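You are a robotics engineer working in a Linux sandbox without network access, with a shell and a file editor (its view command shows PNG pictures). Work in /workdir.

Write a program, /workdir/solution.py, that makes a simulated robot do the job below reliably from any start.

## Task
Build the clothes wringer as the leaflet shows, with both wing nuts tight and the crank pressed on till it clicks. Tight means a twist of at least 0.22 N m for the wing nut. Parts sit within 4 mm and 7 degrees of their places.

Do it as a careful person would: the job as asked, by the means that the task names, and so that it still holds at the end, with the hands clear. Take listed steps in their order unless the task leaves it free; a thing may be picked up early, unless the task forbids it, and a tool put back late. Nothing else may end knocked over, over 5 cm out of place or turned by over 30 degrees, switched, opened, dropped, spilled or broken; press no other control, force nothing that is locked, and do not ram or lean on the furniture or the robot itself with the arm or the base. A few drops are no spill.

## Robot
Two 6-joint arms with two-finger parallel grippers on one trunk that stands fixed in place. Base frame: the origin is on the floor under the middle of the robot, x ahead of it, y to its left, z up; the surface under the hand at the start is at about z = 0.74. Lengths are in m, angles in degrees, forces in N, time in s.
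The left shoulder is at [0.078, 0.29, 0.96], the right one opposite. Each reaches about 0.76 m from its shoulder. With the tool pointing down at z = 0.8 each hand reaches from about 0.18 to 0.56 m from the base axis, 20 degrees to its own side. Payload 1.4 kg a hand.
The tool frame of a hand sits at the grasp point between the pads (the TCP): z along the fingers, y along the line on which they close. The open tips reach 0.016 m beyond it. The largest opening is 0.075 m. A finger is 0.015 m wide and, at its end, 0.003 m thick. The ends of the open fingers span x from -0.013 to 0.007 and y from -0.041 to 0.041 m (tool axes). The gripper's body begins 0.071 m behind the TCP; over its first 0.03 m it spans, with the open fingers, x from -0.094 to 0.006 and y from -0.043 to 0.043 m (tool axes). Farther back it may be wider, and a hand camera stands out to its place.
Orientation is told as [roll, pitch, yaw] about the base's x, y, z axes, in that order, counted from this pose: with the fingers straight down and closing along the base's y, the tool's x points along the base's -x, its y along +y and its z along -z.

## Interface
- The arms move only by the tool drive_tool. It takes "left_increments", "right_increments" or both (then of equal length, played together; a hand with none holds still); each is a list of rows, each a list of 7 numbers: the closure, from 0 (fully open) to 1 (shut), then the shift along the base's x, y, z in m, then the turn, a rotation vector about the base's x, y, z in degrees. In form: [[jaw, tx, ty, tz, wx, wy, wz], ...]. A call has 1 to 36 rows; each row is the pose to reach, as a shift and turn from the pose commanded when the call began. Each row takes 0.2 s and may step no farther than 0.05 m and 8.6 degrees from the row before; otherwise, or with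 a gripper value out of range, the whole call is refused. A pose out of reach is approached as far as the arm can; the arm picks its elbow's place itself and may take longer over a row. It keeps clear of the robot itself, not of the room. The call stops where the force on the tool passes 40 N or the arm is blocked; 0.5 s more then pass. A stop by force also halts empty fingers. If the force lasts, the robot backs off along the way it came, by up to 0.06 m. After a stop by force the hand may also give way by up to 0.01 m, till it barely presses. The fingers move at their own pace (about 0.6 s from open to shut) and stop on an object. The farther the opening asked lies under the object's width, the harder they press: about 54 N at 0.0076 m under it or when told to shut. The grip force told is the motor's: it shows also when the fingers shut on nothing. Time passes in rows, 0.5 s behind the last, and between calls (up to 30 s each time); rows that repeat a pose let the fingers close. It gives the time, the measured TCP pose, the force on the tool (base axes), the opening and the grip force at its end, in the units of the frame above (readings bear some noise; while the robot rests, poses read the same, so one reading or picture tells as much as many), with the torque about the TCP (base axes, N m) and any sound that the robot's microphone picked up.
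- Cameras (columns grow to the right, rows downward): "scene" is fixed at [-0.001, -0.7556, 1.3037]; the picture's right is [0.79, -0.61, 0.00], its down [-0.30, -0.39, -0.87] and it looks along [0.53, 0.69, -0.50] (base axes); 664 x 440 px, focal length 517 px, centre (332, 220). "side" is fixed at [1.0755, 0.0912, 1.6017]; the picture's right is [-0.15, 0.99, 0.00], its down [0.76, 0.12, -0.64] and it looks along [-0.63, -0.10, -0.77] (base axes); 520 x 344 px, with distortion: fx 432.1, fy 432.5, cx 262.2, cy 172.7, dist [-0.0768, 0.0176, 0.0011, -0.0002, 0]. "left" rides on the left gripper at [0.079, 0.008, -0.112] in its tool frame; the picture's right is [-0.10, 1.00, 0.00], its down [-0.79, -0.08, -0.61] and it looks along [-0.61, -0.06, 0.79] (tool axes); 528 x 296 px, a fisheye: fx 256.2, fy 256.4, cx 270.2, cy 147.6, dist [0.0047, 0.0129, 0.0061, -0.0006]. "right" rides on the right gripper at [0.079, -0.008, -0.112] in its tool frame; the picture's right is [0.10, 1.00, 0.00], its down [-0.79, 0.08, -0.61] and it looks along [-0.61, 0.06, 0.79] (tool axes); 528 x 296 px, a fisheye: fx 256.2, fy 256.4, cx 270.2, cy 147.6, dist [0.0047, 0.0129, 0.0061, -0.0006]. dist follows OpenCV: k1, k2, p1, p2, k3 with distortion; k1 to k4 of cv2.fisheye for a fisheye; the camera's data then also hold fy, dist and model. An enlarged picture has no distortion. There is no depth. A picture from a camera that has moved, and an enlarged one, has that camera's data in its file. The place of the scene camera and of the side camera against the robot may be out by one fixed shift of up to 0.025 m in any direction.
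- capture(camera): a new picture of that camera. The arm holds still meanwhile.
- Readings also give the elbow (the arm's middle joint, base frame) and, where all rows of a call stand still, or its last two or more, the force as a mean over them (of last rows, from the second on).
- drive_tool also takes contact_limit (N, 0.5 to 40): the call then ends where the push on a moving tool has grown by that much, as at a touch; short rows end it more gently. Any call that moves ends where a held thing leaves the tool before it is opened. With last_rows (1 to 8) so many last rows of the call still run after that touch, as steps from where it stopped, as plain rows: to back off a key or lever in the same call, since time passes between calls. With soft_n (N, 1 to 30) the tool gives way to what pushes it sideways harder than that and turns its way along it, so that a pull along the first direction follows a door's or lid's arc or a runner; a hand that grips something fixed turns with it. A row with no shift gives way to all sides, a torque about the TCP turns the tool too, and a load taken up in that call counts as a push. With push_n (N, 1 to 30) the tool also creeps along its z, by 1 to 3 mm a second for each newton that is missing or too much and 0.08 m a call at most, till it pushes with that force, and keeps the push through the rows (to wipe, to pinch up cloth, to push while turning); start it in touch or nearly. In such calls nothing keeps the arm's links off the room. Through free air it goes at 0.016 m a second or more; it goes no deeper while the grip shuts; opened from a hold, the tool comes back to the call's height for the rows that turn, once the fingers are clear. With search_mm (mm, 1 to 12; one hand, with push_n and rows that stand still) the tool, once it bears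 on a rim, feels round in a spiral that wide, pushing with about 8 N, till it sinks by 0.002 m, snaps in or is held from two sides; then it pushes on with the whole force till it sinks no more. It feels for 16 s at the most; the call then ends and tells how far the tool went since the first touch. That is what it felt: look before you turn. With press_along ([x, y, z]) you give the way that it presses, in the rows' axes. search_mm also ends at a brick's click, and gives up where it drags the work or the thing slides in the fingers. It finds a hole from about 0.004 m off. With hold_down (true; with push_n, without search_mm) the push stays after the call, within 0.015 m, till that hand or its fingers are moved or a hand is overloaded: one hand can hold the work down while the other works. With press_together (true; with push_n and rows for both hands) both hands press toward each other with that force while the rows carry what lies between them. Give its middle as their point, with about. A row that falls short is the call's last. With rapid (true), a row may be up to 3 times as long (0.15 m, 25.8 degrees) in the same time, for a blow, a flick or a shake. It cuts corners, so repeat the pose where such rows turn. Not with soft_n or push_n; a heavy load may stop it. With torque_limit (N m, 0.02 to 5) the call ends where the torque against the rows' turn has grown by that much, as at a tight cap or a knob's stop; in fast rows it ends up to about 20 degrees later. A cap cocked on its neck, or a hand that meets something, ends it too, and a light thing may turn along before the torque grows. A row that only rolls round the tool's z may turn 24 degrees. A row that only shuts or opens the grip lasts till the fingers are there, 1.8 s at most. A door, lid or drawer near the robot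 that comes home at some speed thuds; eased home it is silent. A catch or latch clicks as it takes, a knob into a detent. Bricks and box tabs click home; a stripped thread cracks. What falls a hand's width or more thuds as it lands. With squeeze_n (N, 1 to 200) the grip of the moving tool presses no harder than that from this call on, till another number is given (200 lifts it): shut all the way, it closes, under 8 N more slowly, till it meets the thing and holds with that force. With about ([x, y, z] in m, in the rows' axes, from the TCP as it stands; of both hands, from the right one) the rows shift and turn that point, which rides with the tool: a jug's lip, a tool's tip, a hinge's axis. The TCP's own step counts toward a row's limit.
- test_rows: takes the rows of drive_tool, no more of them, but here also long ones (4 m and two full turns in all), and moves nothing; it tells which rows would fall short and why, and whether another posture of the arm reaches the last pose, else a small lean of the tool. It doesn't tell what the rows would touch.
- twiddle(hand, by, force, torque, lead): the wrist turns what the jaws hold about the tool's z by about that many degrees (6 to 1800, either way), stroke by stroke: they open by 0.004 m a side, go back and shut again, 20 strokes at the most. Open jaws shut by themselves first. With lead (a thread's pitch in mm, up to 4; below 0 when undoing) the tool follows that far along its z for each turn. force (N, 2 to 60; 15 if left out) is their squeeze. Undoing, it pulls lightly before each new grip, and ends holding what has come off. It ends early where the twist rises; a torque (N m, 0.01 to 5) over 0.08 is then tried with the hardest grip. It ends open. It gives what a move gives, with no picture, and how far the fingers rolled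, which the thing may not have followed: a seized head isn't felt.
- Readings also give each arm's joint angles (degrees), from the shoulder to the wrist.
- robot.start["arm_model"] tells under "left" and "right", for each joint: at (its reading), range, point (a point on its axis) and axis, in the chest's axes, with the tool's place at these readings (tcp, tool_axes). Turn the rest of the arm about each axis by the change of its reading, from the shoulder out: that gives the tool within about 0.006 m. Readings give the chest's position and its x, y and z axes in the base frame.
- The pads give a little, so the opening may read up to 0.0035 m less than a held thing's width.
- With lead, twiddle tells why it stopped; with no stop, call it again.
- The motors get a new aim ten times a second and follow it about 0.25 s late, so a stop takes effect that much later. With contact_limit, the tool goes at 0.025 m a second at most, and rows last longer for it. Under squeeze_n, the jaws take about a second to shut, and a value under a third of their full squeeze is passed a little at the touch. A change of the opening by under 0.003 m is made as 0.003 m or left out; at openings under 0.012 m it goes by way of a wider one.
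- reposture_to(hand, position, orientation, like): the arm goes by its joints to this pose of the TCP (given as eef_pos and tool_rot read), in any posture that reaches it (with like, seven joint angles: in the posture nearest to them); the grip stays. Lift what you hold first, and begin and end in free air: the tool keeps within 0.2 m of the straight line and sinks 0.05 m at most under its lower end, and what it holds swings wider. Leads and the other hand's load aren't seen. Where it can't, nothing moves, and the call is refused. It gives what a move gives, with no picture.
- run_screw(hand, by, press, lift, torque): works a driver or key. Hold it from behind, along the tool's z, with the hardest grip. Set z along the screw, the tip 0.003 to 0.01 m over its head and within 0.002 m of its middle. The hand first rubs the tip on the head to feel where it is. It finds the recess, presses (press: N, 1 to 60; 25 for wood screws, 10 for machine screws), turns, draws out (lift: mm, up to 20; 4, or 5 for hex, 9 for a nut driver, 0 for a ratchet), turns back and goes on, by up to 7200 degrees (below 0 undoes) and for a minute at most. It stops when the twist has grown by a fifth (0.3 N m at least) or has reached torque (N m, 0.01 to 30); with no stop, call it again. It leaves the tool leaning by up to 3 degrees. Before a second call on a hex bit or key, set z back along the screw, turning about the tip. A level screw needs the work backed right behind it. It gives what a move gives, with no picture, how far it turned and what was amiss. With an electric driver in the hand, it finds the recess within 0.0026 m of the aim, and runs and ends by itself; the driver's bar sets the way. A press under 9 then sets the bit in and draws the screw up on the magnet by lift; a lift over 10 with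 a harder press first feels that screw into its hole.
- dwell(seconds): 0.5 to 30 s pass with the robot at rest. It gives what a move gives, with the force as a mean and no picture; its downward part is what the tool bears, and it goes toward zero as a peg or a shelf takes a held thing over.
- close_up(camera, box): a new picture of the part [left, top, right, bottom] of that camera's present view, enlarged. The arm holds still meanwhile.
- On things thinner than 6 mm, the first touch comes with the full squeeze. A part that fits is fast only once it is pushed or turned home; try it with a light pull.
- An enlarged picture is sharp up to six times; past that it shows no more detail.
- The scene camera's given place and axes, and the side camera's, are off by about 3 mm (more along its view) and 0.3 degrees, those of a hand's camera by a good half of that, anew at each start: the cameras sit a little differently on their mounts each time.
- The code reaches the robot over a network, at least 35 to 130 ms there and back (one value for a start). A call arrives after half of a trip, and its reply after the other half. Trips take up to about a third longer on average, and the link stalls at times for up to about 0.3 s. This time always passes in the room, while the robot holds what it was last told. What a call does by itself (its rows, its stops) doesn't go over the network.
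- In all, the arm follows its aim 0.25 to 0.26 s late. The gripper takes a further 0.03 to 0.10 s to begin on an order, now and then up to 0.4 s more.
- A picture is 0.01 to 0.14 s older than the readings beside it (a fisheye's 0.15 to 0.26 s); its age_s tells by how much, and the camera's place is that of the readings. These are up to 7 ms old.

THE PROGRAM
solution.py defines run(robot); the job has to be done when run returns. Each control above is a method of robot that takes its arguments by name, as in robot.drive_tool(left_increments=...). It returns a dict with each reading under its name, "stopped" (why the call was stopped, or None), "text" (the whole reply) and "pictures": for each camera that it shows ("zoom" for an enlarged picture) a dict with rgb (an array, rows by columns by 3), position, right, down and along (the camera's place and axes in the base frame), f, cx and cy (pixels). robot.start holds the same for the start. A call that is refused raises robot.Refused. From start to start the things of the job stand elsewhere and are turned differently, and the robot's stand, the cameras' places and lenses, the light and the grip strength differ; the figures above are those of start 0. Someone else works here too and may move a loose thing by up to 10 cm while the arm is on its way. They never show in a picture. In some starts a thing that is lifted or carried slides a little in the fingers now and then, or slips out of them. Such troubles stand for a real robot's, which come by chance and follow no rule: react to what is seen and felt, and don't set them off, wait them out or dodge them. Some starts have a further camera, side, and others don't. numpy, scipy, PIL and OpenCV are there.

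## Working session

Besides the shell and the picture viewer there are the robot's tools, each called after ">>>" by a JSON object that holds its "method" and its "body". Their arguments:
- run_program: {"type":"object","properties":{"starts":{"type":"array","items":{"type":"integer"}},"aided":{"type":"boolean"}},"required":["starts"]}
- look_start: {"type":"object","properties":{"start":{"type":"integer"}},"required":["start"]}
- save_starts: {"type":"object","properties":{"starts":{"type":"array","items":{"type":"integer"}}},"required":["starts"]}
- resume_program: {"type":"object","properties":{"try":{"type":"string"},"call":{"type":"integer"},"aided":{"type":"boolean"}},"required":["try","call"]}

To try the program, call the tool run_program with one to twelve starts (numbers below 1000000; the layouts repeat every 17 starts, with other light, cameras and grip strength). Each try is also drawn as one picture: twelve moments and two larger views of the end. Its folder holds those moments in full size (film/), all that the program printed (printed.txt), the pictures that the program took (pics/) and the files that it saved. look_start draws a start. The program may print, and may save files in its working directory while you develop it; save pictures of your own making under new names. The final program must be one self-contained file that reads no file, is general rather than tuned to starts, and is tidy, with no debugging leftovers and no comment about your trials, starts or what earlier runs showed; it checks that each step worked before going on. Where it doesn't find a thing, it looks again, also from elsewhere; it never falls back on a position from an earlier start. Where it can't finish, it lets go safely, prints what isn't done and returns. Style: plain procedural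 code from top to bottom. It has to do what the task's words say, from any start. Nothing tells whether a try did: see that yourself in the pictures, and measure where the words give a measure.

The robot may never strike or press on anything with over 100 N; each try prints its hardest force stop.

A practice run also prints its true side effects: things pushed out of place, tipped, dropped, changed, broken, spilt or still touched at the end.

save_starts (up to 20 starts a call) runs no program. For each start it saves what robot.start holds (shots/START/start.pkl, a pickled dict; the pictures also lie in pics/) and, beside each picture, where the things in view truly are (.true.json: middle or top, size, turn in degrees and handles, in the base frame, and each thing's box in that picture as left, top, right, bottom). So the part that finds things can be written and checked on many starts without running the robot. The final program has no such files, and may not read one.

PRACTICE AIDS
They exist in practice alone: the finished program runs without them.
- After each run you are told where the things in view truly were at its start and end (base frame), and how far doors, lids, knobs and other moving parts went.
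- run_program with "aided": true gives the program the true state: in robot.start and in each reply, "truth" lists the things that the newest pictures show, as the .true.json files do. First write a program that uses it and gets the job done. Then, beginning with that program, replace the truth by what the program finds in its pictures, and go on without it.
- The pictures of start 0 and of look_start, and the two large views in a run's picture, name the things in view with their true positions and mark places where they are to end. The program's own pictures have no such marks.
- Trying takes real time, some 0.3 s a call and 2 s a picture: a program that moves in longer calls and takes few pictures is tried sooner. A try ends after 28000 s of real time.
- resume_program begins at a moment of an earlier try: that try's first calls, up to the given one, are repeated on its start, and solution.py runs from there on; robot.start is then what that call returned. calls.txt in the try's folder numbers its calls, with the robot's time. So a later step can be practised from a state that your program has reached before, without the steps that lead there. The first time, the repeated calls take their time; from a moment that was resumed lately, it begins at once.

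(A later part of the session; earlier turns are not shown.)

View /workdir/v/s.png

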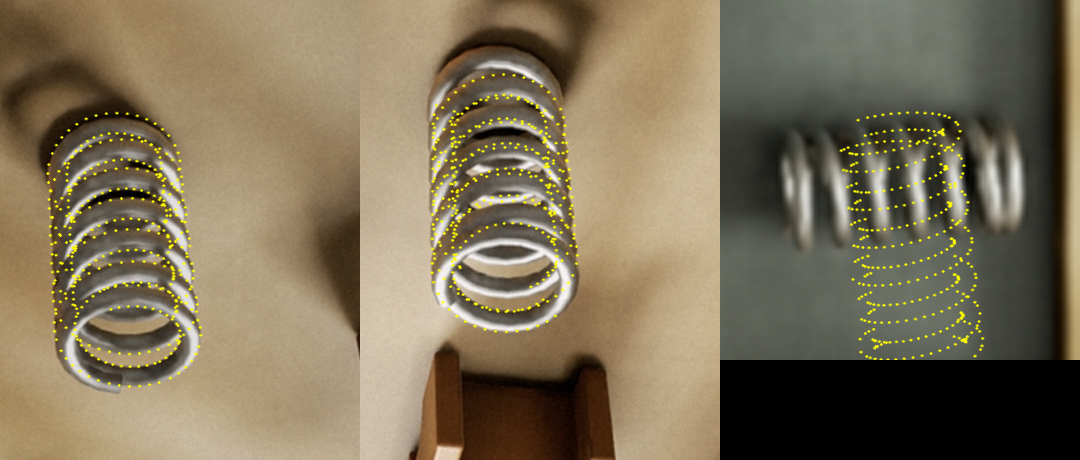

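```bash
cd /workdir && ls && wc -l src/*.py dev/*.py
```

```text
dev
pics
runs
shots
solution.py
src
start0
v
   185 src/10_geometry.py
   126 src/20_models.py
   186 src/30_vision.py
   195 src/40_arms.py
   179 src/50_motion.py
   146 src/60_sight.py
    71 src/65_search.py
    51 src/70_survey.py
    21 dev/arm_err.py
    43 dev/arm_fit.py
    13 dev/build.py
    37 dev/cal_big.py
    23 dev/cal_frame.py
    43 dev/cal_small.py
    26 dev/cal_spring.py
    27 dev/dims.py
    33 dev/dims2.py
    16 dev/e1.py
    33 dev/e2.py
    28 dev/e3.py
    27 dev/e4.py
    53 dev/ex.py
    19 dev/fing.py
    28 dev/fing2.py
    82 dev/hook.py
     1 dev/hook2.py
    39 dev/kin.py
    29 dev/kin_.py
    15 dev/ov.py
    10 dev/play.py
    23 dev/sheet.py
    21 dev/t1.py
    11 dev/t2.py
    13 dev/t3.py
    17 dev/t4.py
     7 dev/t5.py
    32 dev/tools.py
    17 dev/tri.py
    20 dev/x1.py
    20 dev/x2.py
  1966 total
```

```bash
cd /workdir && cat src/00*.py src/10*.py src/20*.py
```

```text
"""Builds the clothes wringer of the leaflet with both arms.

Every part has a solid model. The models are fitted to the edges in the cameras' pictures, which gives the
poses of the parts and, from the frame, the true poses of the hands. Grips are chosen by reach and clearance.
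Lengths are in m (the models' drawings in mm), angles in degrees, poses are 4 x 4 matrices in the base frame.
"""
from types import SimpleNamespace

import cv2
import numpy as np
from scipy.spatial import ConvexHull
from scipy.spatial.transform import Rotation

MM = 0.001
X, Y, Z = np.eye(3)


# ---------------------------------------------------------------- poses

def pose(position=(0, 0, 0), rotation=np.eye(3)):
    matrix = np.eye(4)
    matrix[:3, :3] = rotation
    matrix[:3, 3] = position
    return matrix


def rot(axis, degrees=1.0):
    return Rotation.from_rotvec(np.radians(degrees) * np.asarray(axis, float)).as_matrix()


def turn(axis, degrees=1.0):
    return pose(rotation=rot(axis, degrees))


def inverse(matrix):
    return np.linalg.inv(matrix)


def apply(matrix, points):
    """Carries a point or a list of points by a pose, or a list of points by each of many poses."""
    shift = matrix[:3, 3] if matrix.ndim == 2 else matrix[:, None, :3, 3]
    return np.asarray(points) @ np.swapaxes(matrix[..., :3, :3], -1, -2) + shift


def unit(vectors):
    return vectors / (np.linalg.norm(vectors, axis=-1, keepdims=True) + 1e-12)


def shifted(matrix, shift):
    return pose(shift) @ matrix


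def difference(target, start):
    """The shift and the rotation vector (degrees) that lead from start to target, in base axes."""
    spin = Rotation.from_matrix(target[:3, :3] @ start[:3, :3].T).as_rotvec(degrees=True)
    return target[:3, 3] - start[:3, 3], spin


def moved(start, shift, spin):
    return pose(start[:3, 3] + shift, rot(spin) @ start[:3, :3])


def gap(first, second):
    shift, spin = difference(first, second)
    return np.linalg.norm(shift), np.linalg.norm(spin)


def blend(start, target, share):
    shift, spin = difference(target, start)
    return moved(start, share * shift, share * spin)


# ---------------------------------------------------------------- solid models

def prism(outline, low, high, axis=2):
    """Corners of a convex outline drawn out along an axis."""
    return np.array([np.insert(np.array(point, float), axis, end) for point in outline for end in (low, high)])


def block(x, y, z):
    return np.array([(a, b, c) for a in x for b in y for c in z], float)


def lathe(profile, centre=(0, 0), axis=2, sides=20):
    """Corners of a convex turned shape; the profile lists (place along the axis, radius)."""
    angles = np.arange(sides) * 2 * np.pi / sides
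    return np.array([np.insert(centre + radius * np.array([np.cos(a), np.sin(a)]), axis, place)
                     for place, radius in profile for a in angles])


def depth_in(planes, points):
    """How far points lie outside a convex solid (negative inside)."""
    return (points @ planes[:, :3].T + planes[:, 3]).max(axis=-1)


def make_model(shapes, spacing=1.5, marks=()):
    """A union of convex shapes with points sampled on its edges. Marks add edges but no matter."""
    hulls = [ConvexHull(shape * MM) for shape in list(shapes) + list(marks)]
    solids = [np.unique(np.round(hull.equations, 6), axis=0) for hull in hulls[:len(shapes)]]
    rows = []
    for index, hull in enumerate(hulls):
        samples = []
        for face, neighbours in enumerate(hull.neighbors):
            for corner, other in enumerate(neighbours):
                first, second = hull.equations[face, :3], hull.equations[other, :3]
                if other < face or first @ second > 0.9995:
                    continue
                a, b = hull.points[np.delete(hull.simplices[face], corner)]
                length = np.linalg.norm(b - a)
                count = max(1, round(length / (spacing * MM)))
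                for share in (np.arange(count) + 0.5) / count:
                    samples.append([*(a + share * (b - a)), *(b - a) / length, *first, *second, length / count])
        samples = np.array(samples)
        points, first, second = samples[:, :3], samples[:, 6:9], samples[:, 9:12]
        sharp = (first * second).sum(1) < 0.85
        covered = np.zeros((3, len(points)), bool)
        for probe, way in enumerate((first + second, first - second, second - first)):
            for planes in solids[:index] + solids[index + 1:] if index < len(solids) else ():
                covered[probe] |= depth_in(planes, points + 0.3 * MM * unit(way)) < 0
        keep = np.where(sharp, covered.sum(0) % 2 == 0, ~covered[0])
        rows.append(np.column_stack([samples, sharp])[keep])
    rows = np.vstack(rows)
    corners = [hull.points[hull.vertices] for hull in hulls[:len(shapes)]]
    middles = np.array([(c.min(0) + c.max(0)) / 2 for c in corners])
    everything = np.vstack(corners)
    outline = np.vstack([everything, rows[:, :3]])
    outline = outline[np.unique(np.round(outline / (2 * spacing * MM)), axis=0, return_index=True)[1]]
    return SimpleNamespace(
        points=rows[:, :3], tangents=rows[:, 3:6], first=rows[:, 6:9], second=rows[:, 9:12],
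        lengths=rows[:, 12], sharp=rows[:, 13] > 0, solids=solids, middles=middles, outline=outline, pieces=corners,
        corners=everything[ConvexHull(everything).vertices], boxes=np.array([(c.min(0), c.max(0)) for c in corners]),
        radii=np.array([np.linalg.norm(c - m, axis=1).max() for c, m in zip(corners, middles)]),
        centre=(everything.min(0) + everything.max(0)) / 2, size=np.linalg.norm(np.ptp(everything, axis=0)) / 2)


def hidden(model, eye, points):
    """Which of the points the model hides from the eye, all in the model's frame."""
    result = np.zeros(len(points), bool)
    rays = eye - points
    lengths = (rays * rays).sum(1)
    for planes, middle, radius in zip(model.solids, model.middles, model.radii):
        share = np.clip(((middle - points) * rays).sum(1) / lengths, 0, 1)
        near = np.flatnonzero(~result & (((points + share[:, None] * rays - middle) ** 2).sum(1) < radius ** 2))
        if len(near):
            height = points[near] @ planes[:, :3].T + planes[:, 3] + 0.15 * MM
            slope = rays[near] @ planes[:, :3].T + 1e-12
            crossing = -height / slope
            result[near] = np.where(slope < 0, crossing, 0).max(1).clip(0) < np.where(slope > 0, crossing, 1).min(1)
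    return result


def distances(model, points, cap):
    """How far points lie from the model, up to the cap, all in the model's frame."""
    flat = points.reshape(-1, 3)
    result = np.full(len(flat), cap)
    near = np.arange(len(flat))
    for axis, (low, high) in enumerate(zip(model.boxes[:, 0].min(0), model.boxes[:, 1].max(0))):
        near = near[np.abs(flat[near, axis] - (low + high) / 2) < (high - low) / 2 + cap]
    columns = flat[near].T.copy()
    for planes, (low, high) in zip(model.solids, model.boxes) if len(near) else ():
        inside = near[((columns > low[:, None] - cap) & (columns < high[:, None] + cap)).all(0)]
        if len(inside):
            result[inside] = np.minimum(result[inside], depth_in(planes, flat[inside]))
    return result.reshape(points.shape[:-1])


def clearance(movers, places, obstacles, cap=0.012):
    """The least distance, up to the cap, between the movers at each of their places and the obstacles.

    Movers and obstacles are lists of (model, pose); the movers' poses are relative to the places.
    """
    result = np.full(len(places), cap)
    for model, offset in movers:
        poses = places @ offset
        centres = apply(poses, model.centre[None])[:, 0]
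        for other, place in obstacles:
            local = apply(inverse(place), centres)[:, None]
            apart = np.maximum(other.boxes[:, 0] - local, local - other.boxes[:, 1]).clip(0)
            near = np.flatnonzero((np.linalg.norm(apart, axis=2).min(1) < model.size + cap) & (result > -2 * MM))
            for some in np.array_split(near, len(near) // 300 + 1) if len(near) else ():
                relative = inverse(place) @ poses[some]
                ours = distances(other, apply(relative, model.outline), cap).min(1)
                theirs = distances(model, apply(inverse(relative), other.outline), cap).min(1)
                result[some] = np.minimum.reduce([result[some], ours, theirs])
    return result


# ---------------------------------------------------------------- the parts, drawn in mm

def frame_model():
    """Origin under the middle of the base, x away from the robot, the rollers along y."""
    shapes = [block((-75, 75), (-150, 150), (0, 10))]
    for side in (1, -1):
        cheek = (side * 117.15, side * 134.85)
        shapes.append(prism([(-66, 10), (66, 10), (28.2, 67), (-28.2, 67)], *cheek, axis=1))
        shapes.append(block((side * 52.8, side * 56.2), (-60.5, 60.5), (10, 13.8)))
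        shapes.append(block((-29.5, 29.5), (side * 102.8, side * 106.2), (10, 13.8)))
        for way in (1, -1):
            shapes.append(block((way * 14.4, way * 27.1), cheek, (67, 184)))
            shapes.append(prism([(way * 27.1, 65), (way * 27.1, 96), (way * 75.4, 96), (way * 75.4, 89)], *cheek, axis=1))
            shapes.append(lathe([(96, 2.7), (108, 2.7), (111, 1.6)], (way * 56.5, side * 126), sides=14))
            stud = [(184, 2.9), (205, 2.9), (205.8, 2.3)] if side != way else [(184, 2.95), (193, 2.95), (196, 1.8)]
            shapes.append(lathe(stud, (way * 20.7, side * 126), sides=14))
    return make_model(shapes)


def bearing_model(height, groove_above, groove_below, extra=()):
    """Origin under the middle, the shaft's grooves along y."""
    arc = np.linspace(0, np.pi, 9)
    xs, cuts = np.r_[-12.1, -6.8 * np.cos(arc), 12.1], np.r_[0, 6.8 * np.sin(arc), 0]
    shapes = [prism([(xs[k], z) for k in (n, n + 1) for z in (groove_below * cuts[k], height - groove_above * cuts[k])],
                    -13.5, 13.5, axis=1) for n in range(len(xs) - 1)]
    shapes += [block((a * 12.1, a * 18.9), (b * 9.8, b * 13.5), (0, height)) for a in (1, -1) for b in (1, -1)]
    return make_model(shapes + list(extra), 1.0)


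def roller_model(with_crank_end):
    """Origin in the middle, the axis along y, the crank's end at -y."""
    shapes = [lathe([(-110, 19.5), (-107.5, 22), (107.5, 22), (110, 19.5)], axis=1, sides=28),
              lathe([(-152.7 if with_crank_end else -142, 6.1), (142, 6.1)], axis=1)]
    if with_crank_end:
        shapes.append(lathe([(-170, 3.5), (-167.6, 4.65), (-152.7, 4.65)], axis=1))
    return make_model(shapes)


def plank_model(width, thickness, holes):
    """Origin under the middle, the length along y."""
    marks = [lathe([(thickness - 0.1, 3.7), (thickness, 3.7)], (x, y), sides=16) for x in holes for y in (126, -126)]
    return make_model([block((-width / 2, width / 2), (-140, 140), (0, thickness))], marks=marks)


def pan_model():
    """Origin under the middle, the length along y."""
    ring = np.array([(a * 42 + 8 * np.cos(t), b * 92 + 8 * np.sin(t))
                     for quarter, (a, b) in enumerate(((1, 1), (-1, 1), (-1, -1), (1, -1)))
                     for t in (quarter + np.linspace(0, 1, 5)) * np.pi / 2])
    inner = ring * (49.2 / 50, 99.2 / 100)
    walls = [prism([ring[k - 1], ring[k], inner[k], inner[k - 1]], 1, 22) for k in range(len(ring))]
    return make_model(walls + [prism(ring, 0, 1)], 2.5)


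def spring_model():
    """Origin under the middle, the axis along z."""
    coil = lathe([(0, 7.7), (1, 8.3), (30, 8.3), (31, 7.7)], sides=24)
    return make_model([coil], 1.0, [lathe([(end, 5.8), (end + 0.1, 5.8)]) for end in (-0.1, 31)])


def nut_model():
    """Origin under the hub, the axis along z, the wings along x."""
    wing = [(6.4, 2.3), (17.5, 9.2), (17.8, 12), (17.7, 19), (15.5, 20.9), (11.2, 20.5), (5.9, 9.8)]
    shapes = [prism([(way * x, z) for x, z in wing], -2, 2, axis=1) for way in (1, -1)]
    return make_model(shapes + [lathe([(0, 7.8), (11, 7.8)], sides=24)], 0.7, [lathe([(-0.05, 3.3), (11.05, 3.3)], sides=16)])


def crank_model():
    """Origin at the bottom of the socket, which opens toward +y; the arm hangs along -z."""
    plate = np.vstack([lathe([(-5.6, 10.5), (0, 10.5)], (0, z), axis=1) for z in (0, -55.5)])
    hub = lathe([(0, 10.5), (18.6, 10.5)], axis=1)
    handle = lathe([(-5.6, 6.3), (-17.3, 11.1), (-51.6, 11.1), (-61, 9.3)], (0, -55.5), axis=1)
    return make_model([plate, hub, handle], 1.0, [lathe([(18.5, 5.2), (18.6, 5.2)], axis=1)])


def finger_model(side):
    """In tool axes, with the pad's face at y = 0."""
    sections = [(16, 6.5, -0.3, 0, 1.9), (4, 6.8, -10.6, 0, 4.3), (-10, 7.2, -23.7, 0.6, 6.3),
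                (-25, 7.6, -37, 1.4, 11.1), (-40, 8, -48.2, 2.2, 17.2), (-52, 8.4, -69.1, 2.8, 22.1),
                (-62, 8.6, -93.7, 3.3, 22.5), (-71, 8.6, -93.7, 3.3, 22.5)]
    rings = [block((front, back), (side * inner, side * outer), (z,)) for z, front, back, inner, outer in sections]
    return make_model([np.vstack(pair) for pair in zip(rings, rings[1:])], 1.2)


def hand_model():
    """The gripper behind its fingers, in tool axes."""
    return make_model([block((-92, 7), (-44, 44), (-88, -65)), lathe([(-195, 30), (-88, 30)], (-44, 0), sides=10),
                       block((-100, -70), (-17, 17), (-122, -88))], 2.5)


def camera_model():
    """A hand's camera on its stalk, in tool axes."""
    return make_model([block((-16, 70), (-12, 12), (-126, -114)),
                       prism([(63, -121), (83, -105.5), (98, -125), (78, -140.5)], -21, 21, axis=1)], 2.5)


def stand_model():
    """The robot's platform, its mast and the feet of its arms, in the base frame."""
    feet = [lathe([(890, 55), (1030, 55)], (65, y), sides=8) for y in (300, -300)]
    return make_model([block((-100, 145), (-450, 450), (810, 895)), block((-100, 20), (-50, 50), (895, 1500)), *feet], 8)


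FRAME = frame_model()
FINGERS = {side: finger_model(side) for side in (1, -1)}
HAND = hand_model()
CAMERA = camera_model()
STAND = stand_model()
WRIST = make_model([block((-36, 62), (-36, 36), (-38, 110))], 5)
FOREARM = make_model([block((-35, 75), (-36, 36), (-35, 225))], 6)
LEAFLET = make_model([block((115, 300), (-230, 230), (0, 330))], 10)
MODELS = {
    'drip pan': pan_model(),
    'bottom bearing': bearing_model(20, 1, 0),
    'tall bearing': bearing_model(45, 1, 1),
    'pinned bearing': bearing_model(18, 0, 1, [lathe([(18, 5), (28.8, 5), (32, 3.6)])]),
    'grey roller': roller_model(True),
    'cream roller': roller_model(False),
    'spring': spring_model(),
    'bridge': plank_model(56, 12, (20.7, -20.7)),
    'feed board': plank_model(46, 10, (0,)),
    'wing nut': nut_model(),
    'crank': crank_model(),
    'parts board': make_model([block((-60, 60), (-165, 165), (0, 8))], 2.5),
}cat: 'src/00*.py': No such file or directory
```

```bash
cd /workdir && cat src/10*.py src/20*.py >/dev/null; cat src/30*.py src/40*.py
```

```text
# ---------------------------------------------------------------- fitting models to pictures

def make_view(picture):
    axes = np.column_stack([picture['right'], picture['down'], picture['along']])
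    tones = cv2.GaussianBlur(np.log(picture['rgb'].astype(np.float32) + 25), (0, 0), 0.7)
    return SimpleNamespace(rgb=picture['rgb'], tones=tones, f=picture['f'], cx=picture['cx'], cy=picture['cy'],
                           pose=pose(picture['position'], Rotation.from_matrix(axes).as_matrix()),
                           screens=[], responses={})


def project(view, points):
    local = apply(inverse(view.pose), points)
    return local[..., :2] / np.maximum(local[..., 2:], 0.01) * view.f + (view.cx - 0.5, view.cy - 0.5)


def in_picture(view, pixels, border=4):
    return ((pixels > border) & (pixels < np.array(view.rgb.shape[1::-1]) - 1 - border)).all(-1)


def visible_edges(view, model, place, screens=(), most=500, anywhere=False):
    """Indices of the model's edge samples that the view shows; with anywhere, if nothing else were in the way."""
    eye = apply(inverse(place), view.pose[:3, 3])
    rays = unit(eye - model.points)
    first, second = (rays * model.first).sum(1), (rays * model.second).sum(1)
    shown = np.where(model.sharp, np.maximum(first, second) > 0, first * second < 0)
    shown &= np.abs((rays * model.tangents).sum(1)) < 0.97
    index = np.flatnonzero(shown)
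    if not anywhere:
        index = index[in_picture(view, project(view, apply(place, model.points[index])))]
    index = index[::len(index) // (2 * most) + 1]
    index = index[~hidden(model, eye, model.points[index])]
    for other, other_place in () if anywhere else list(screens) + view.screens:
        back = inverse(other_place)
        index = index[~hidden(other, apply(back, view.pose[:3, 3]), apply(back @ place, model.points[index]))]
    return index


def edge_pixels(view, points, tangents):
    """Where edge samples lie in the picture, and the edges' normals there."""
    pixels = project(view, points)
    ways = unit(project(view, points + 0.1 * MM * tangents) - pixels)
    return pixels, ways[..., ::-1] * (1, -1)


def edge_candidates(view, pixels, normals, reach):
    """The edges that cross each sample's normal: their offsets in pixels and their strengths from 0 to 1."""
    across = np.arange(-reach - 2, reach + 3)[None, :, None, None] * normals[:, None, None]
    along = np.arange(-4, 5, 2)[None, None, :, None] * (normals[:, ::-1] * (1, -1))[:, None, None]
    grid = (pixels[:, None, None] + across + along).astype(np.float32).reshape(len(pixels), -1, 2)
    strips = cv2.remap(view.tones, grid, None, cv2.INTER_LINEAR, borderMode=cv2.BORDER_REPLICATE)
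    strips = strips.reshape(len(pixels), -1, 5, 3)
    steps = strips[:, 2:] - strips[:, :-2]
    mean = steps.mean(2)
    slope = np.sqrt((mean ** 2).mean(2))
    scatter = np.sqrt(((steps - mean[:, :, None]) ** 2).mean((2, 3)))
    before, here, after = slope[:, :-2], slope[:, 1:-1], slope[:, 2:]
    offsets = np.arange(-reach, reach + 1) + ((after - before) / (4 * here - 2 * before - 2 * after + 1e-9)).clip(-1, 1)
    strengths = here ** 2 / (here ** 2 + 0.035 ** 2 + 2 * scatter[:, 1:-1] ** 2)
    return offsets, strengths * ((here >= before) & (here > after))


def refine(views, bodies, pivot, slack, reaches=(12, 5, 3), screens=()):
    """Moves rigidly joined bodies, a list of (model, pose), until their edges meet the pictures' edges.

    The slack is the 6 x 6 spread of the shift of the pivot and of the turn about it (radians) that is
    believed possible. Returns the motion, the share of the edges that were met and the information gained.
    """
    belief = np.linalg.inv(slack)
    total, information, met, seen = np.zeros(6), belief, 0.0, 0.0
    motion = np.eye(4)
    for reach in reaches:
        slopes, offsets, strengths, weights = [], [], [], []
        placed = [(model, motion @ place) for model, place in bodies]
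        for view in views:
            for number, (model, place) in enumerate(placed):
                index = visible_edges(view, model, place, list(screens) + placed[:number] + placed[number + 1:])
                if len(index) < 3:
                    continue
                points = apply(place, model.points[index])
                pixels, normals = edge_pixels(view, points, model.tangents[index] @ place[:3, :3].T)
                local = apply(inverse(view.pose), points)
                pull = np.column_stack([normals, -(normals * local[:, :2]).sum(1) / local[:, 2]])
                pull = pull * view.f / local[:, 2:] @ view.pose[:3, :3].T
                slopes.append(np.hstack([pull, np.cross(points - pivot - total[:3], pull)]))
                found = edge_candidates(view, pixels, normals, reach)
                offsets.append(found[0])
                strengths.append(found[1])
                weights.append((model.lengths[index] * view.f / local[:, 2] / 8).clip(0, 1))
        if not slopes:
            return SimpleNamespace(motion=motion, score=0.0, count=0.0, information=0 * belief)
        slopes, offsets, strengths, weights = map(np.concatenate, (slopes, offsets, strengths, weights))
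        step = np.zeros(6)
        for width in np.geomspace(max(reach / 2, 1.2), max(reach / 6, 1.0), 7):
            misses = offsets - (slopes @ step)[:, None]
            likely = strengths * np.exp(-0.5 * (misses / width) ** 2)
            trust = weights * likely.sum(1) / (likely.sum(1) + 0.25) / (2 * width) ** 2
            miss = (likely * misses).sum(1) / (likely.sum(1) + 1e-9)
            information = slopes.T * trust @ slopes + belief
            step += np.linalg.solve(information, slopes.T @ (trust * miss) - belief @ (total + step))
        misses = offsets - (slopes @ step)[:, None]
        met, seen = weights @ (strengths * np.exp(-0.5 * (misses / 1.5) ** 2)).max(1), weights.sum()
        motion = moved(pose(pivot + total[:3]), step[:3], np.degrees(step[3:])) @ pose(-pivot - total[:3]) @ motion
        total += step
    return SimpleNamespace(motion=motion, score=met / seen, count=seen, information=information - belief)


def spread_of(shift, degrees, axes=np.eye(3)):
    """A 6 x 6 spread from the uncertainties along and about three axes."""
    result = np.zeros((6, 6))
    result[:3, :3] = axes * (np.ones(3) * shift) ** 2 @ axes.T
    result[3:, 3:] = axes * np.radians(np.ones(3) * degrees) ** 2 @ axes.T
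    return result


def responses(view, shrink):
    """Maps of how clear an edge is near each pixel, for eight directions, on a smaller picture."""
    if shrink not in view.responses:
        small = cv2.resize(view.tones, None, fx=1 / shrink, fy=1 / shrink, interpolation=cv2.INTER_AREA)
        dx, dy = cv2.Sobel(small, cv2.CV_32F, 1, 0) / 4, cv2.Sobel(small, cv2.CV_32F, 0, 1) / 4
        xx, xy, yy = (dx * dx).mean(2), (dx * dy).mean(2), (dy * dy).mean(2)
        power = xx + yy
        clear = power / (power + 0.06 ** 2 + 0.7 * cv2.GaussianBlur(power, (0, 0), 2.5))
        maps = []
        for angle in np.arange(8) * np.pi / 8:
            c, s = np.cos(angle), np.sin(angle)
            agree = (c * c * xx + 2 * c * s * xy + s * s * yy) / (power + 1e-9)
            layer = cv2.dilate((clear * agree ** 4).astype(np.float32), np.ones((2, 2)))
            maps.append(cv2.GaussianBlur(layer, (0, 0), 0.8))
        view.responses[shrink] = np.array(maps)
    return view.responses[shrink]


def slide_scores(view, points, tangents, reach, shrink):
    """How well edge samples fit for each shift across the picture of up to reach small pixels."""
    pixels, normals = edge_pixels(view, points, tangents)
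    maps = responses(view, shrink)
    ways = np.round(np.arctan2(normals[:, 1], normals[:, 0]) * 8 / np.pi).astype(int) % 8
    cells = np.round((pixels + 0.5) / shrink).astype(int)
    steps = np.arange(-reach, reach + 1)
    rows = (cells[:, 1, None] + steps).clip(0, maps.shape[1] - 1)
    columns = (cells[:, 0, None] + steps).clip(0, maps.shape[2] - 1)
    return maps[ways[:, None, None], rows[:, :, None], columns[:, None, :]].mean(0)


def best_shifts(scores, count):
    """The highest separate peaks of a map of slide_scores, as (score, shift in small pixels)."""
    rows, columns = np.nonzero(scores >= cv2.dilate(scores, np.ones((5, 5))))
    order = np.argsort(-scores[rows, columns])[:count]
    return [(scores[rows[k], columns[k]], np.array([columns[k], rows[k]]) - len(scores) // 2) for k in order]


def sideways(view, point, pixels):
    """The shift, square to the view, that moves a point by so many pixels."""
    return view.pose[:3, :2] @ pixels * apply(inverse(view.pose), point)[2] / view.f


def register(view, bodies, pivot, slack, reach, rolls=(0,), screens=(), tries=3):
    """Like refine for one view, where the bodies may lie up to reach (m) aside and be rolled about the view."""
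    sight = pivot - view.pose[:3, 3]
    pixels = reach * view.f / max(0.05, sight @ view.pose[:3, 2])
    shrink = int(np.clip(pixels / 20, 2, 4))
    points, tangents = [], []
    for number, (model, place) in enumerate(bodies):
        index = visible_edges(view, model, place, list(screens) + bodies[:number] + bodies[number + 1:])
        points.append(apply(place, model.points[index]))
        tangents.append(model.tangents[index] @ place[:3, :3].T)
    points, tangents = np.vstack(points), np.vstack(tangents)
    if len(points) < 10:
        return SimpleNamespace(motion=np.eye(4), score=0.0, count=0.0, information=0 * slack)
    thin = slice(None, None, len(points) // 250 + 1)
    guesses = []
    for roll in rolls:
        spin = pose(pivot) @ turn(unit(sight), roll) @ pose(-pivot)
        scores = slide_scores(view, apply(spin, points[thin]), tangents[thin] @ spin[:3, :3].T,
                              int(pixels / shrink) + 1, shrink)
        guesses += [(score, shifted(spin, sideways(view, pivot, shift * shrink)))
                    for score, shift in best_shifts(scores, tries)]
    fits = []
    for _, guess in sorted(guesses, key=lambda entry: -entry[0])[:tries]:
        fit = refine([view], [(model, guess @ place) for model, place in bodies], apply(guess, pivot), slack,
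                     (4 * shrink, 6, 3), screens)
        fit.motion = fit.motion @ guess
        fits.append(fit)
    return max(fits, key=lambda fit: fit.score)


# ---------------------------------------------------------------- the arms and what is known of the cell

cell = SimpleNamespace()

OPENING = 0.075
TOOL_DOWN = np.diag([-1.0, 1.0, -1.0])
LINKS = ((0, 0, 0), (0.02, 0, 0), (0, 0, 0.264), (0, 0, 0.2524), (0, 0, 0.0738), (0, 0, 0.1665))
AXES = (Z, Y, Y, Y, -X, Z)
TCP_ASIDE = 0.044
JOINT_LOW = np.array([-120, -85, 4, -74, -82, -118])
JOINT_HIGH = np.array([120, 115, 158, 101, 82, 118])
LAG = np.array([0.28, 0.75, 0.45, 0.25, 0.48, 0.38])
PLAY = 0.15


def link_poses(arm, joints):
    """The poses of the arm's foot and its six links; the last is the tool's."""
    poses = [pose(arm.foot)]
    for link, axis, angle in zip(LINKS, AXES, joints):
        poses.append(poses[-1] @ pose(link, rot(axis, angle)))
    return poses[:-1] + [poses[-1] @ pose(TCP_ASIDE * X)]


def tool_at(arm, joints):
    return link_poses(arm, joints)[-1]


def joints_for(arm, tools):
    """The joint angles for one or many tool poses; out of reach, the elbow's angle is negative."""
    x, z = tools[..., :3, 0], tools[..., :3, 2]
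    centre = tools[..., :3, 3] - TCP_ASIDE * x - LINKS[5][2] * z - arm.foot
    heading = np.arctan2(centre[..., 1], centre[..., 0])
    out = np.stack([np.cos(heading), np.sin(heading), 0 * heading], -1)
    swing = np.arcsin((z * np.cross(Z, out)).sum(-1).clip(-1, 1))
    pitch = np.arctan2((z * out).sum(-1), z[..., 2]) % (2 * np.pi)
    reach = (centre * out).sum(-1) - LINKS[1][0] - LINKS[4][2] * np.sin(pitch)
    height = centre[..., 2] - LINKS[4][2] * np.cos(pitch)
    upper, fore = LINKS[2][2], LINKS[3][2]
    bend = (reach ** 2 + height ** 2 - upper ** 2 - fore ** 2) / (2 * upper * fore)
    elbow = np.where(bend < 1, np.arccos(bend.clip(-1, 1)), 1 - bend)
    shoulder = np.arctan2(reach, height) - np.arctan2(fore * np.sin(elbow), upper + fore * np.cos(elbow))
    unrolled = np.cos(pitch)[..., None] * out - np.sin(pitch)[..., None] * Z
    roll = np.arctan2((x * np.cross(z, unrolled)).sum(-1), (x * unrolled).sum(-1))
    return np.degrees(np.stack([heading, shoulder, elbow, pitch - shoulder - elbow, swing, roll], -1))


def leeway(joints):
    """Degrees to the nearest joint limit; near a stretched elbow they count less."""
    room = np.minimum(joints - JOINT_LOW, JOINT_HIGH - joints)
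    return np.minimum(room.min(-1), (joints[..., 2] - 14) / 2)


def tool_pose(position, tilt=0, yaw=0, roll=0):
    """A tool pose that points down, rolled about itself, tilted away from the robot and then turned."""
    return pose(position, rot(Z, yaw) @ rot(Y, -tilt) @ rot(Z, roll) @ TOOL_DOWN)


def take_readings(reply):
    for arm in cell.arms:
        angles = Rotation.from_euler('xyz', reply[arm.name + '_tool_rot'], degrees=True)
        arm.reading = pose(reply[arm.name + '_eef_pos'], angles.as_matrix() @ TOOL_DOWN)
        arm.joints = joints_for(arm, arm.reading)
        arm.width = reply[arm.name + '_gripper_width']
        arm.force = np.array(reply[arm.name + '_wrist_force'])
        arm.torque = np.array(reply[arm.name + '_torque'])


def other_arm(arm):
    return cell.arms[arm is cell.arms[0]]


# The motors' readings miss the true poses. A Kalman filter learns a small twist of every link of both arms
# from the pictures. It also holds the errors of the frame's pose and of the subject, the part in work.

ARM_ERRORS = 59
FRAME_ERRORS = slice(2 * ARM_ERRORS, 2 * ARM_ERRORS + 6)
SUBJECT_ERRORS = slice(2 * ARM_ERRORS + 6, 2 * ARM_ERRORS + 12)
LOCAL_DOUBT = np.r_[[1.2 * MM] * 3, [np.radians(0.25)] * 3]


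def arm_doubts():
    """The sizes expected of the links' twists, of the joints' sag and play and of what these leave unexplained."""
    twists = [np.r_[[2 * MM] * 3, np.radians((0.5 if link < 4 else 1.5) + 1.5 * np.abs(axis))]
              for link, axis in enumerate((0 * Z, *AXES))]
    return np.r_[np.concatenate(twists), np.radians([0.2, 0.2, 0.5, 0.5, 0.5] + [PLAY] * 6), LOCAL_DOUBT]


def carried(place, point):
    """Turns a twist in the axes of a pose into the shift of a point and the turn, in base axes."""
    axes = place[:3, :3]
    return np.block([[axes, np.cross(axes.T, point - place[:3, 3]).T], [np.zeros((3, 3)), axes]])


def error_effects(arm, joints, point):
    """How each of the arm's errors shifts a point that rides with the tool, and turns the tool."""
    links = link_poses(arm, joints)
    effects = [carried(link, point) for link in links]
    origins = np.array([link[:3, 3] for link in links])
    hinges = np.column_stack([effect[:, 3:] @ axis for effect, axis in zip(effects[1:], AXES)])
    masses = ((1.4, origins[2:4].mean(0)), (1.0, origins[3:5].mean(0)), (1.2, origins[5:].mean(0)))
    for joint in range(1, 6):
        axis = links[joint + 1][:3, :3] @ AXES[joint]
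        load = sum(mass * np.cross(centre - origins[joint + 1], -9.8 * Z) @ axis
                   for mass, centre in masses[min(joint - 1, 2):])
        effects.append(hinges[:, [joint]] * load)
    return np.hstack(effects + [hinges * arm.play, carried(pose(origins[6]), point)])


def true_pose(arm, reading=None):
    reading = arm.reading if reading is None else reading
    error = error_effects(arm, joints_for(arm, reading), reading[:3, 3]) @ cell.errors[arm.errors]
    return moved(reading, error[:3], np.degrees(error[3:]))


def reading_for(arm, true):
    reading = true
    for _ in range(4):
        reading = moved(reading, *difference(true, true_pose(arm, reading)))
    return reading


def rough_readings(arm, trues):
    """Like reading_for, for many poses, with the errors of the arm's present posture."""
    return trues @ inverse(true_pose(arm)) @ arm.reading


def age_errors():
    """The unexplained part of an arm's error fades as the arm leaves the posture where it was seen."""
    for arm in cell.arms:
        kept = np.exp(-np.linalg.norm(arm.joints - arm.seen_joints) / 100 - 0.02)
        local = np.arange(arm.errors.stop - 6, arm.errors.stop)
        cell.errors[local] *= kept
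        cell.doubt[local] *= kept
        cell.doubt[:, local] *= kept
        cell.doubt[local, local] += (1 - kept ** 2) * LOCAL_DOUBT ** 2
        arm.seen_joints = arm.joints


def set_doubt(errors, spread):
    cell.doubt[errors] = cell.doubt[:, errors] = 0
    cell.doubt[errors, errors] = spread


def make_thing(kind, place, holder=None):
    """A part's pose is kept relative to its holder: an arm, the frame, or none for a loose part."""
    return SimpleNamespace(kind=kind, model=FRAME if kind == 'frame' else MODELS[kind], pose=place, holder=holder)


def place_of(thing):
    if thing.holder is None:
        return thing.pose
    return (cell.frame.pose if thing.holder is cell.frame else true_pose(thing.holder)) @ thing.pose


def hand_over(thing, holder):
    """Keeps the thing where it is, but relative to another holder."""
    place = place_of(thing)
    thing.pose, thing.holder = np.eye(4), holder
    thing.pose = inverse(place_of(thing)) @ place


def held_by(holder):
    return [thing for thing in cell.things if thing.holder is holder]


def bodies_of(things):
    return [(thing.model, place_of(thing)) for thing in things]


def gripper(width):
    return [(FINGERS[side], pose(side * width / 2 * Y)) for side in (1, -1)] + [(HAND, np.eye(4)), (CAMERA, np.eye(4))]


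def arm_bodies(arm):
    tool, links = true_pose(arm), link_poses(arm, arm.joints)
    return [(model, tool @ offset) for model, offset in gripper(arm.width)] + [(WRIST, links[4]), (FOREARM, links[3])]


def set_up(robot):
    cell.robot = robot
    cell.arms = [SimpleNamespace(name=name, side=side, foot=np.array([0.06, 0.3 * side, 0]) + robot.start['chest position'],
                                 errors=slice(number * ARM_ERRORS, (number + 1) * ARM_ERRORS), sag=np.zeros(6),
                                 play=np.zeros(6))
                 for number, (name, side) in enumerate((('left', 1), ('right', -1)))]
    take_readings(robot.start)
    for arm in cell.arms:
        arm.lens = robot.start['pictures'][arm.name]
        arm.mount = inverse(arm.reading) @ make_view(arm.lens).pose
        arm.command, arm.opening, arm.seen_joints = arm.reading, min(arm.width, OPENING), arm.joints
    cell.doubt = np.diag(np.r_[arm_doubts(), arm_doubts(), np.zeros(12)] ** 2)
    cell.errors = np.zeros(len(cell.doubt))
    cell.frame, cell.subject, cell.things, cell.fixtures = None, None, [], [(STAND, np.eye(4))]
    cell.table = 0.74
```

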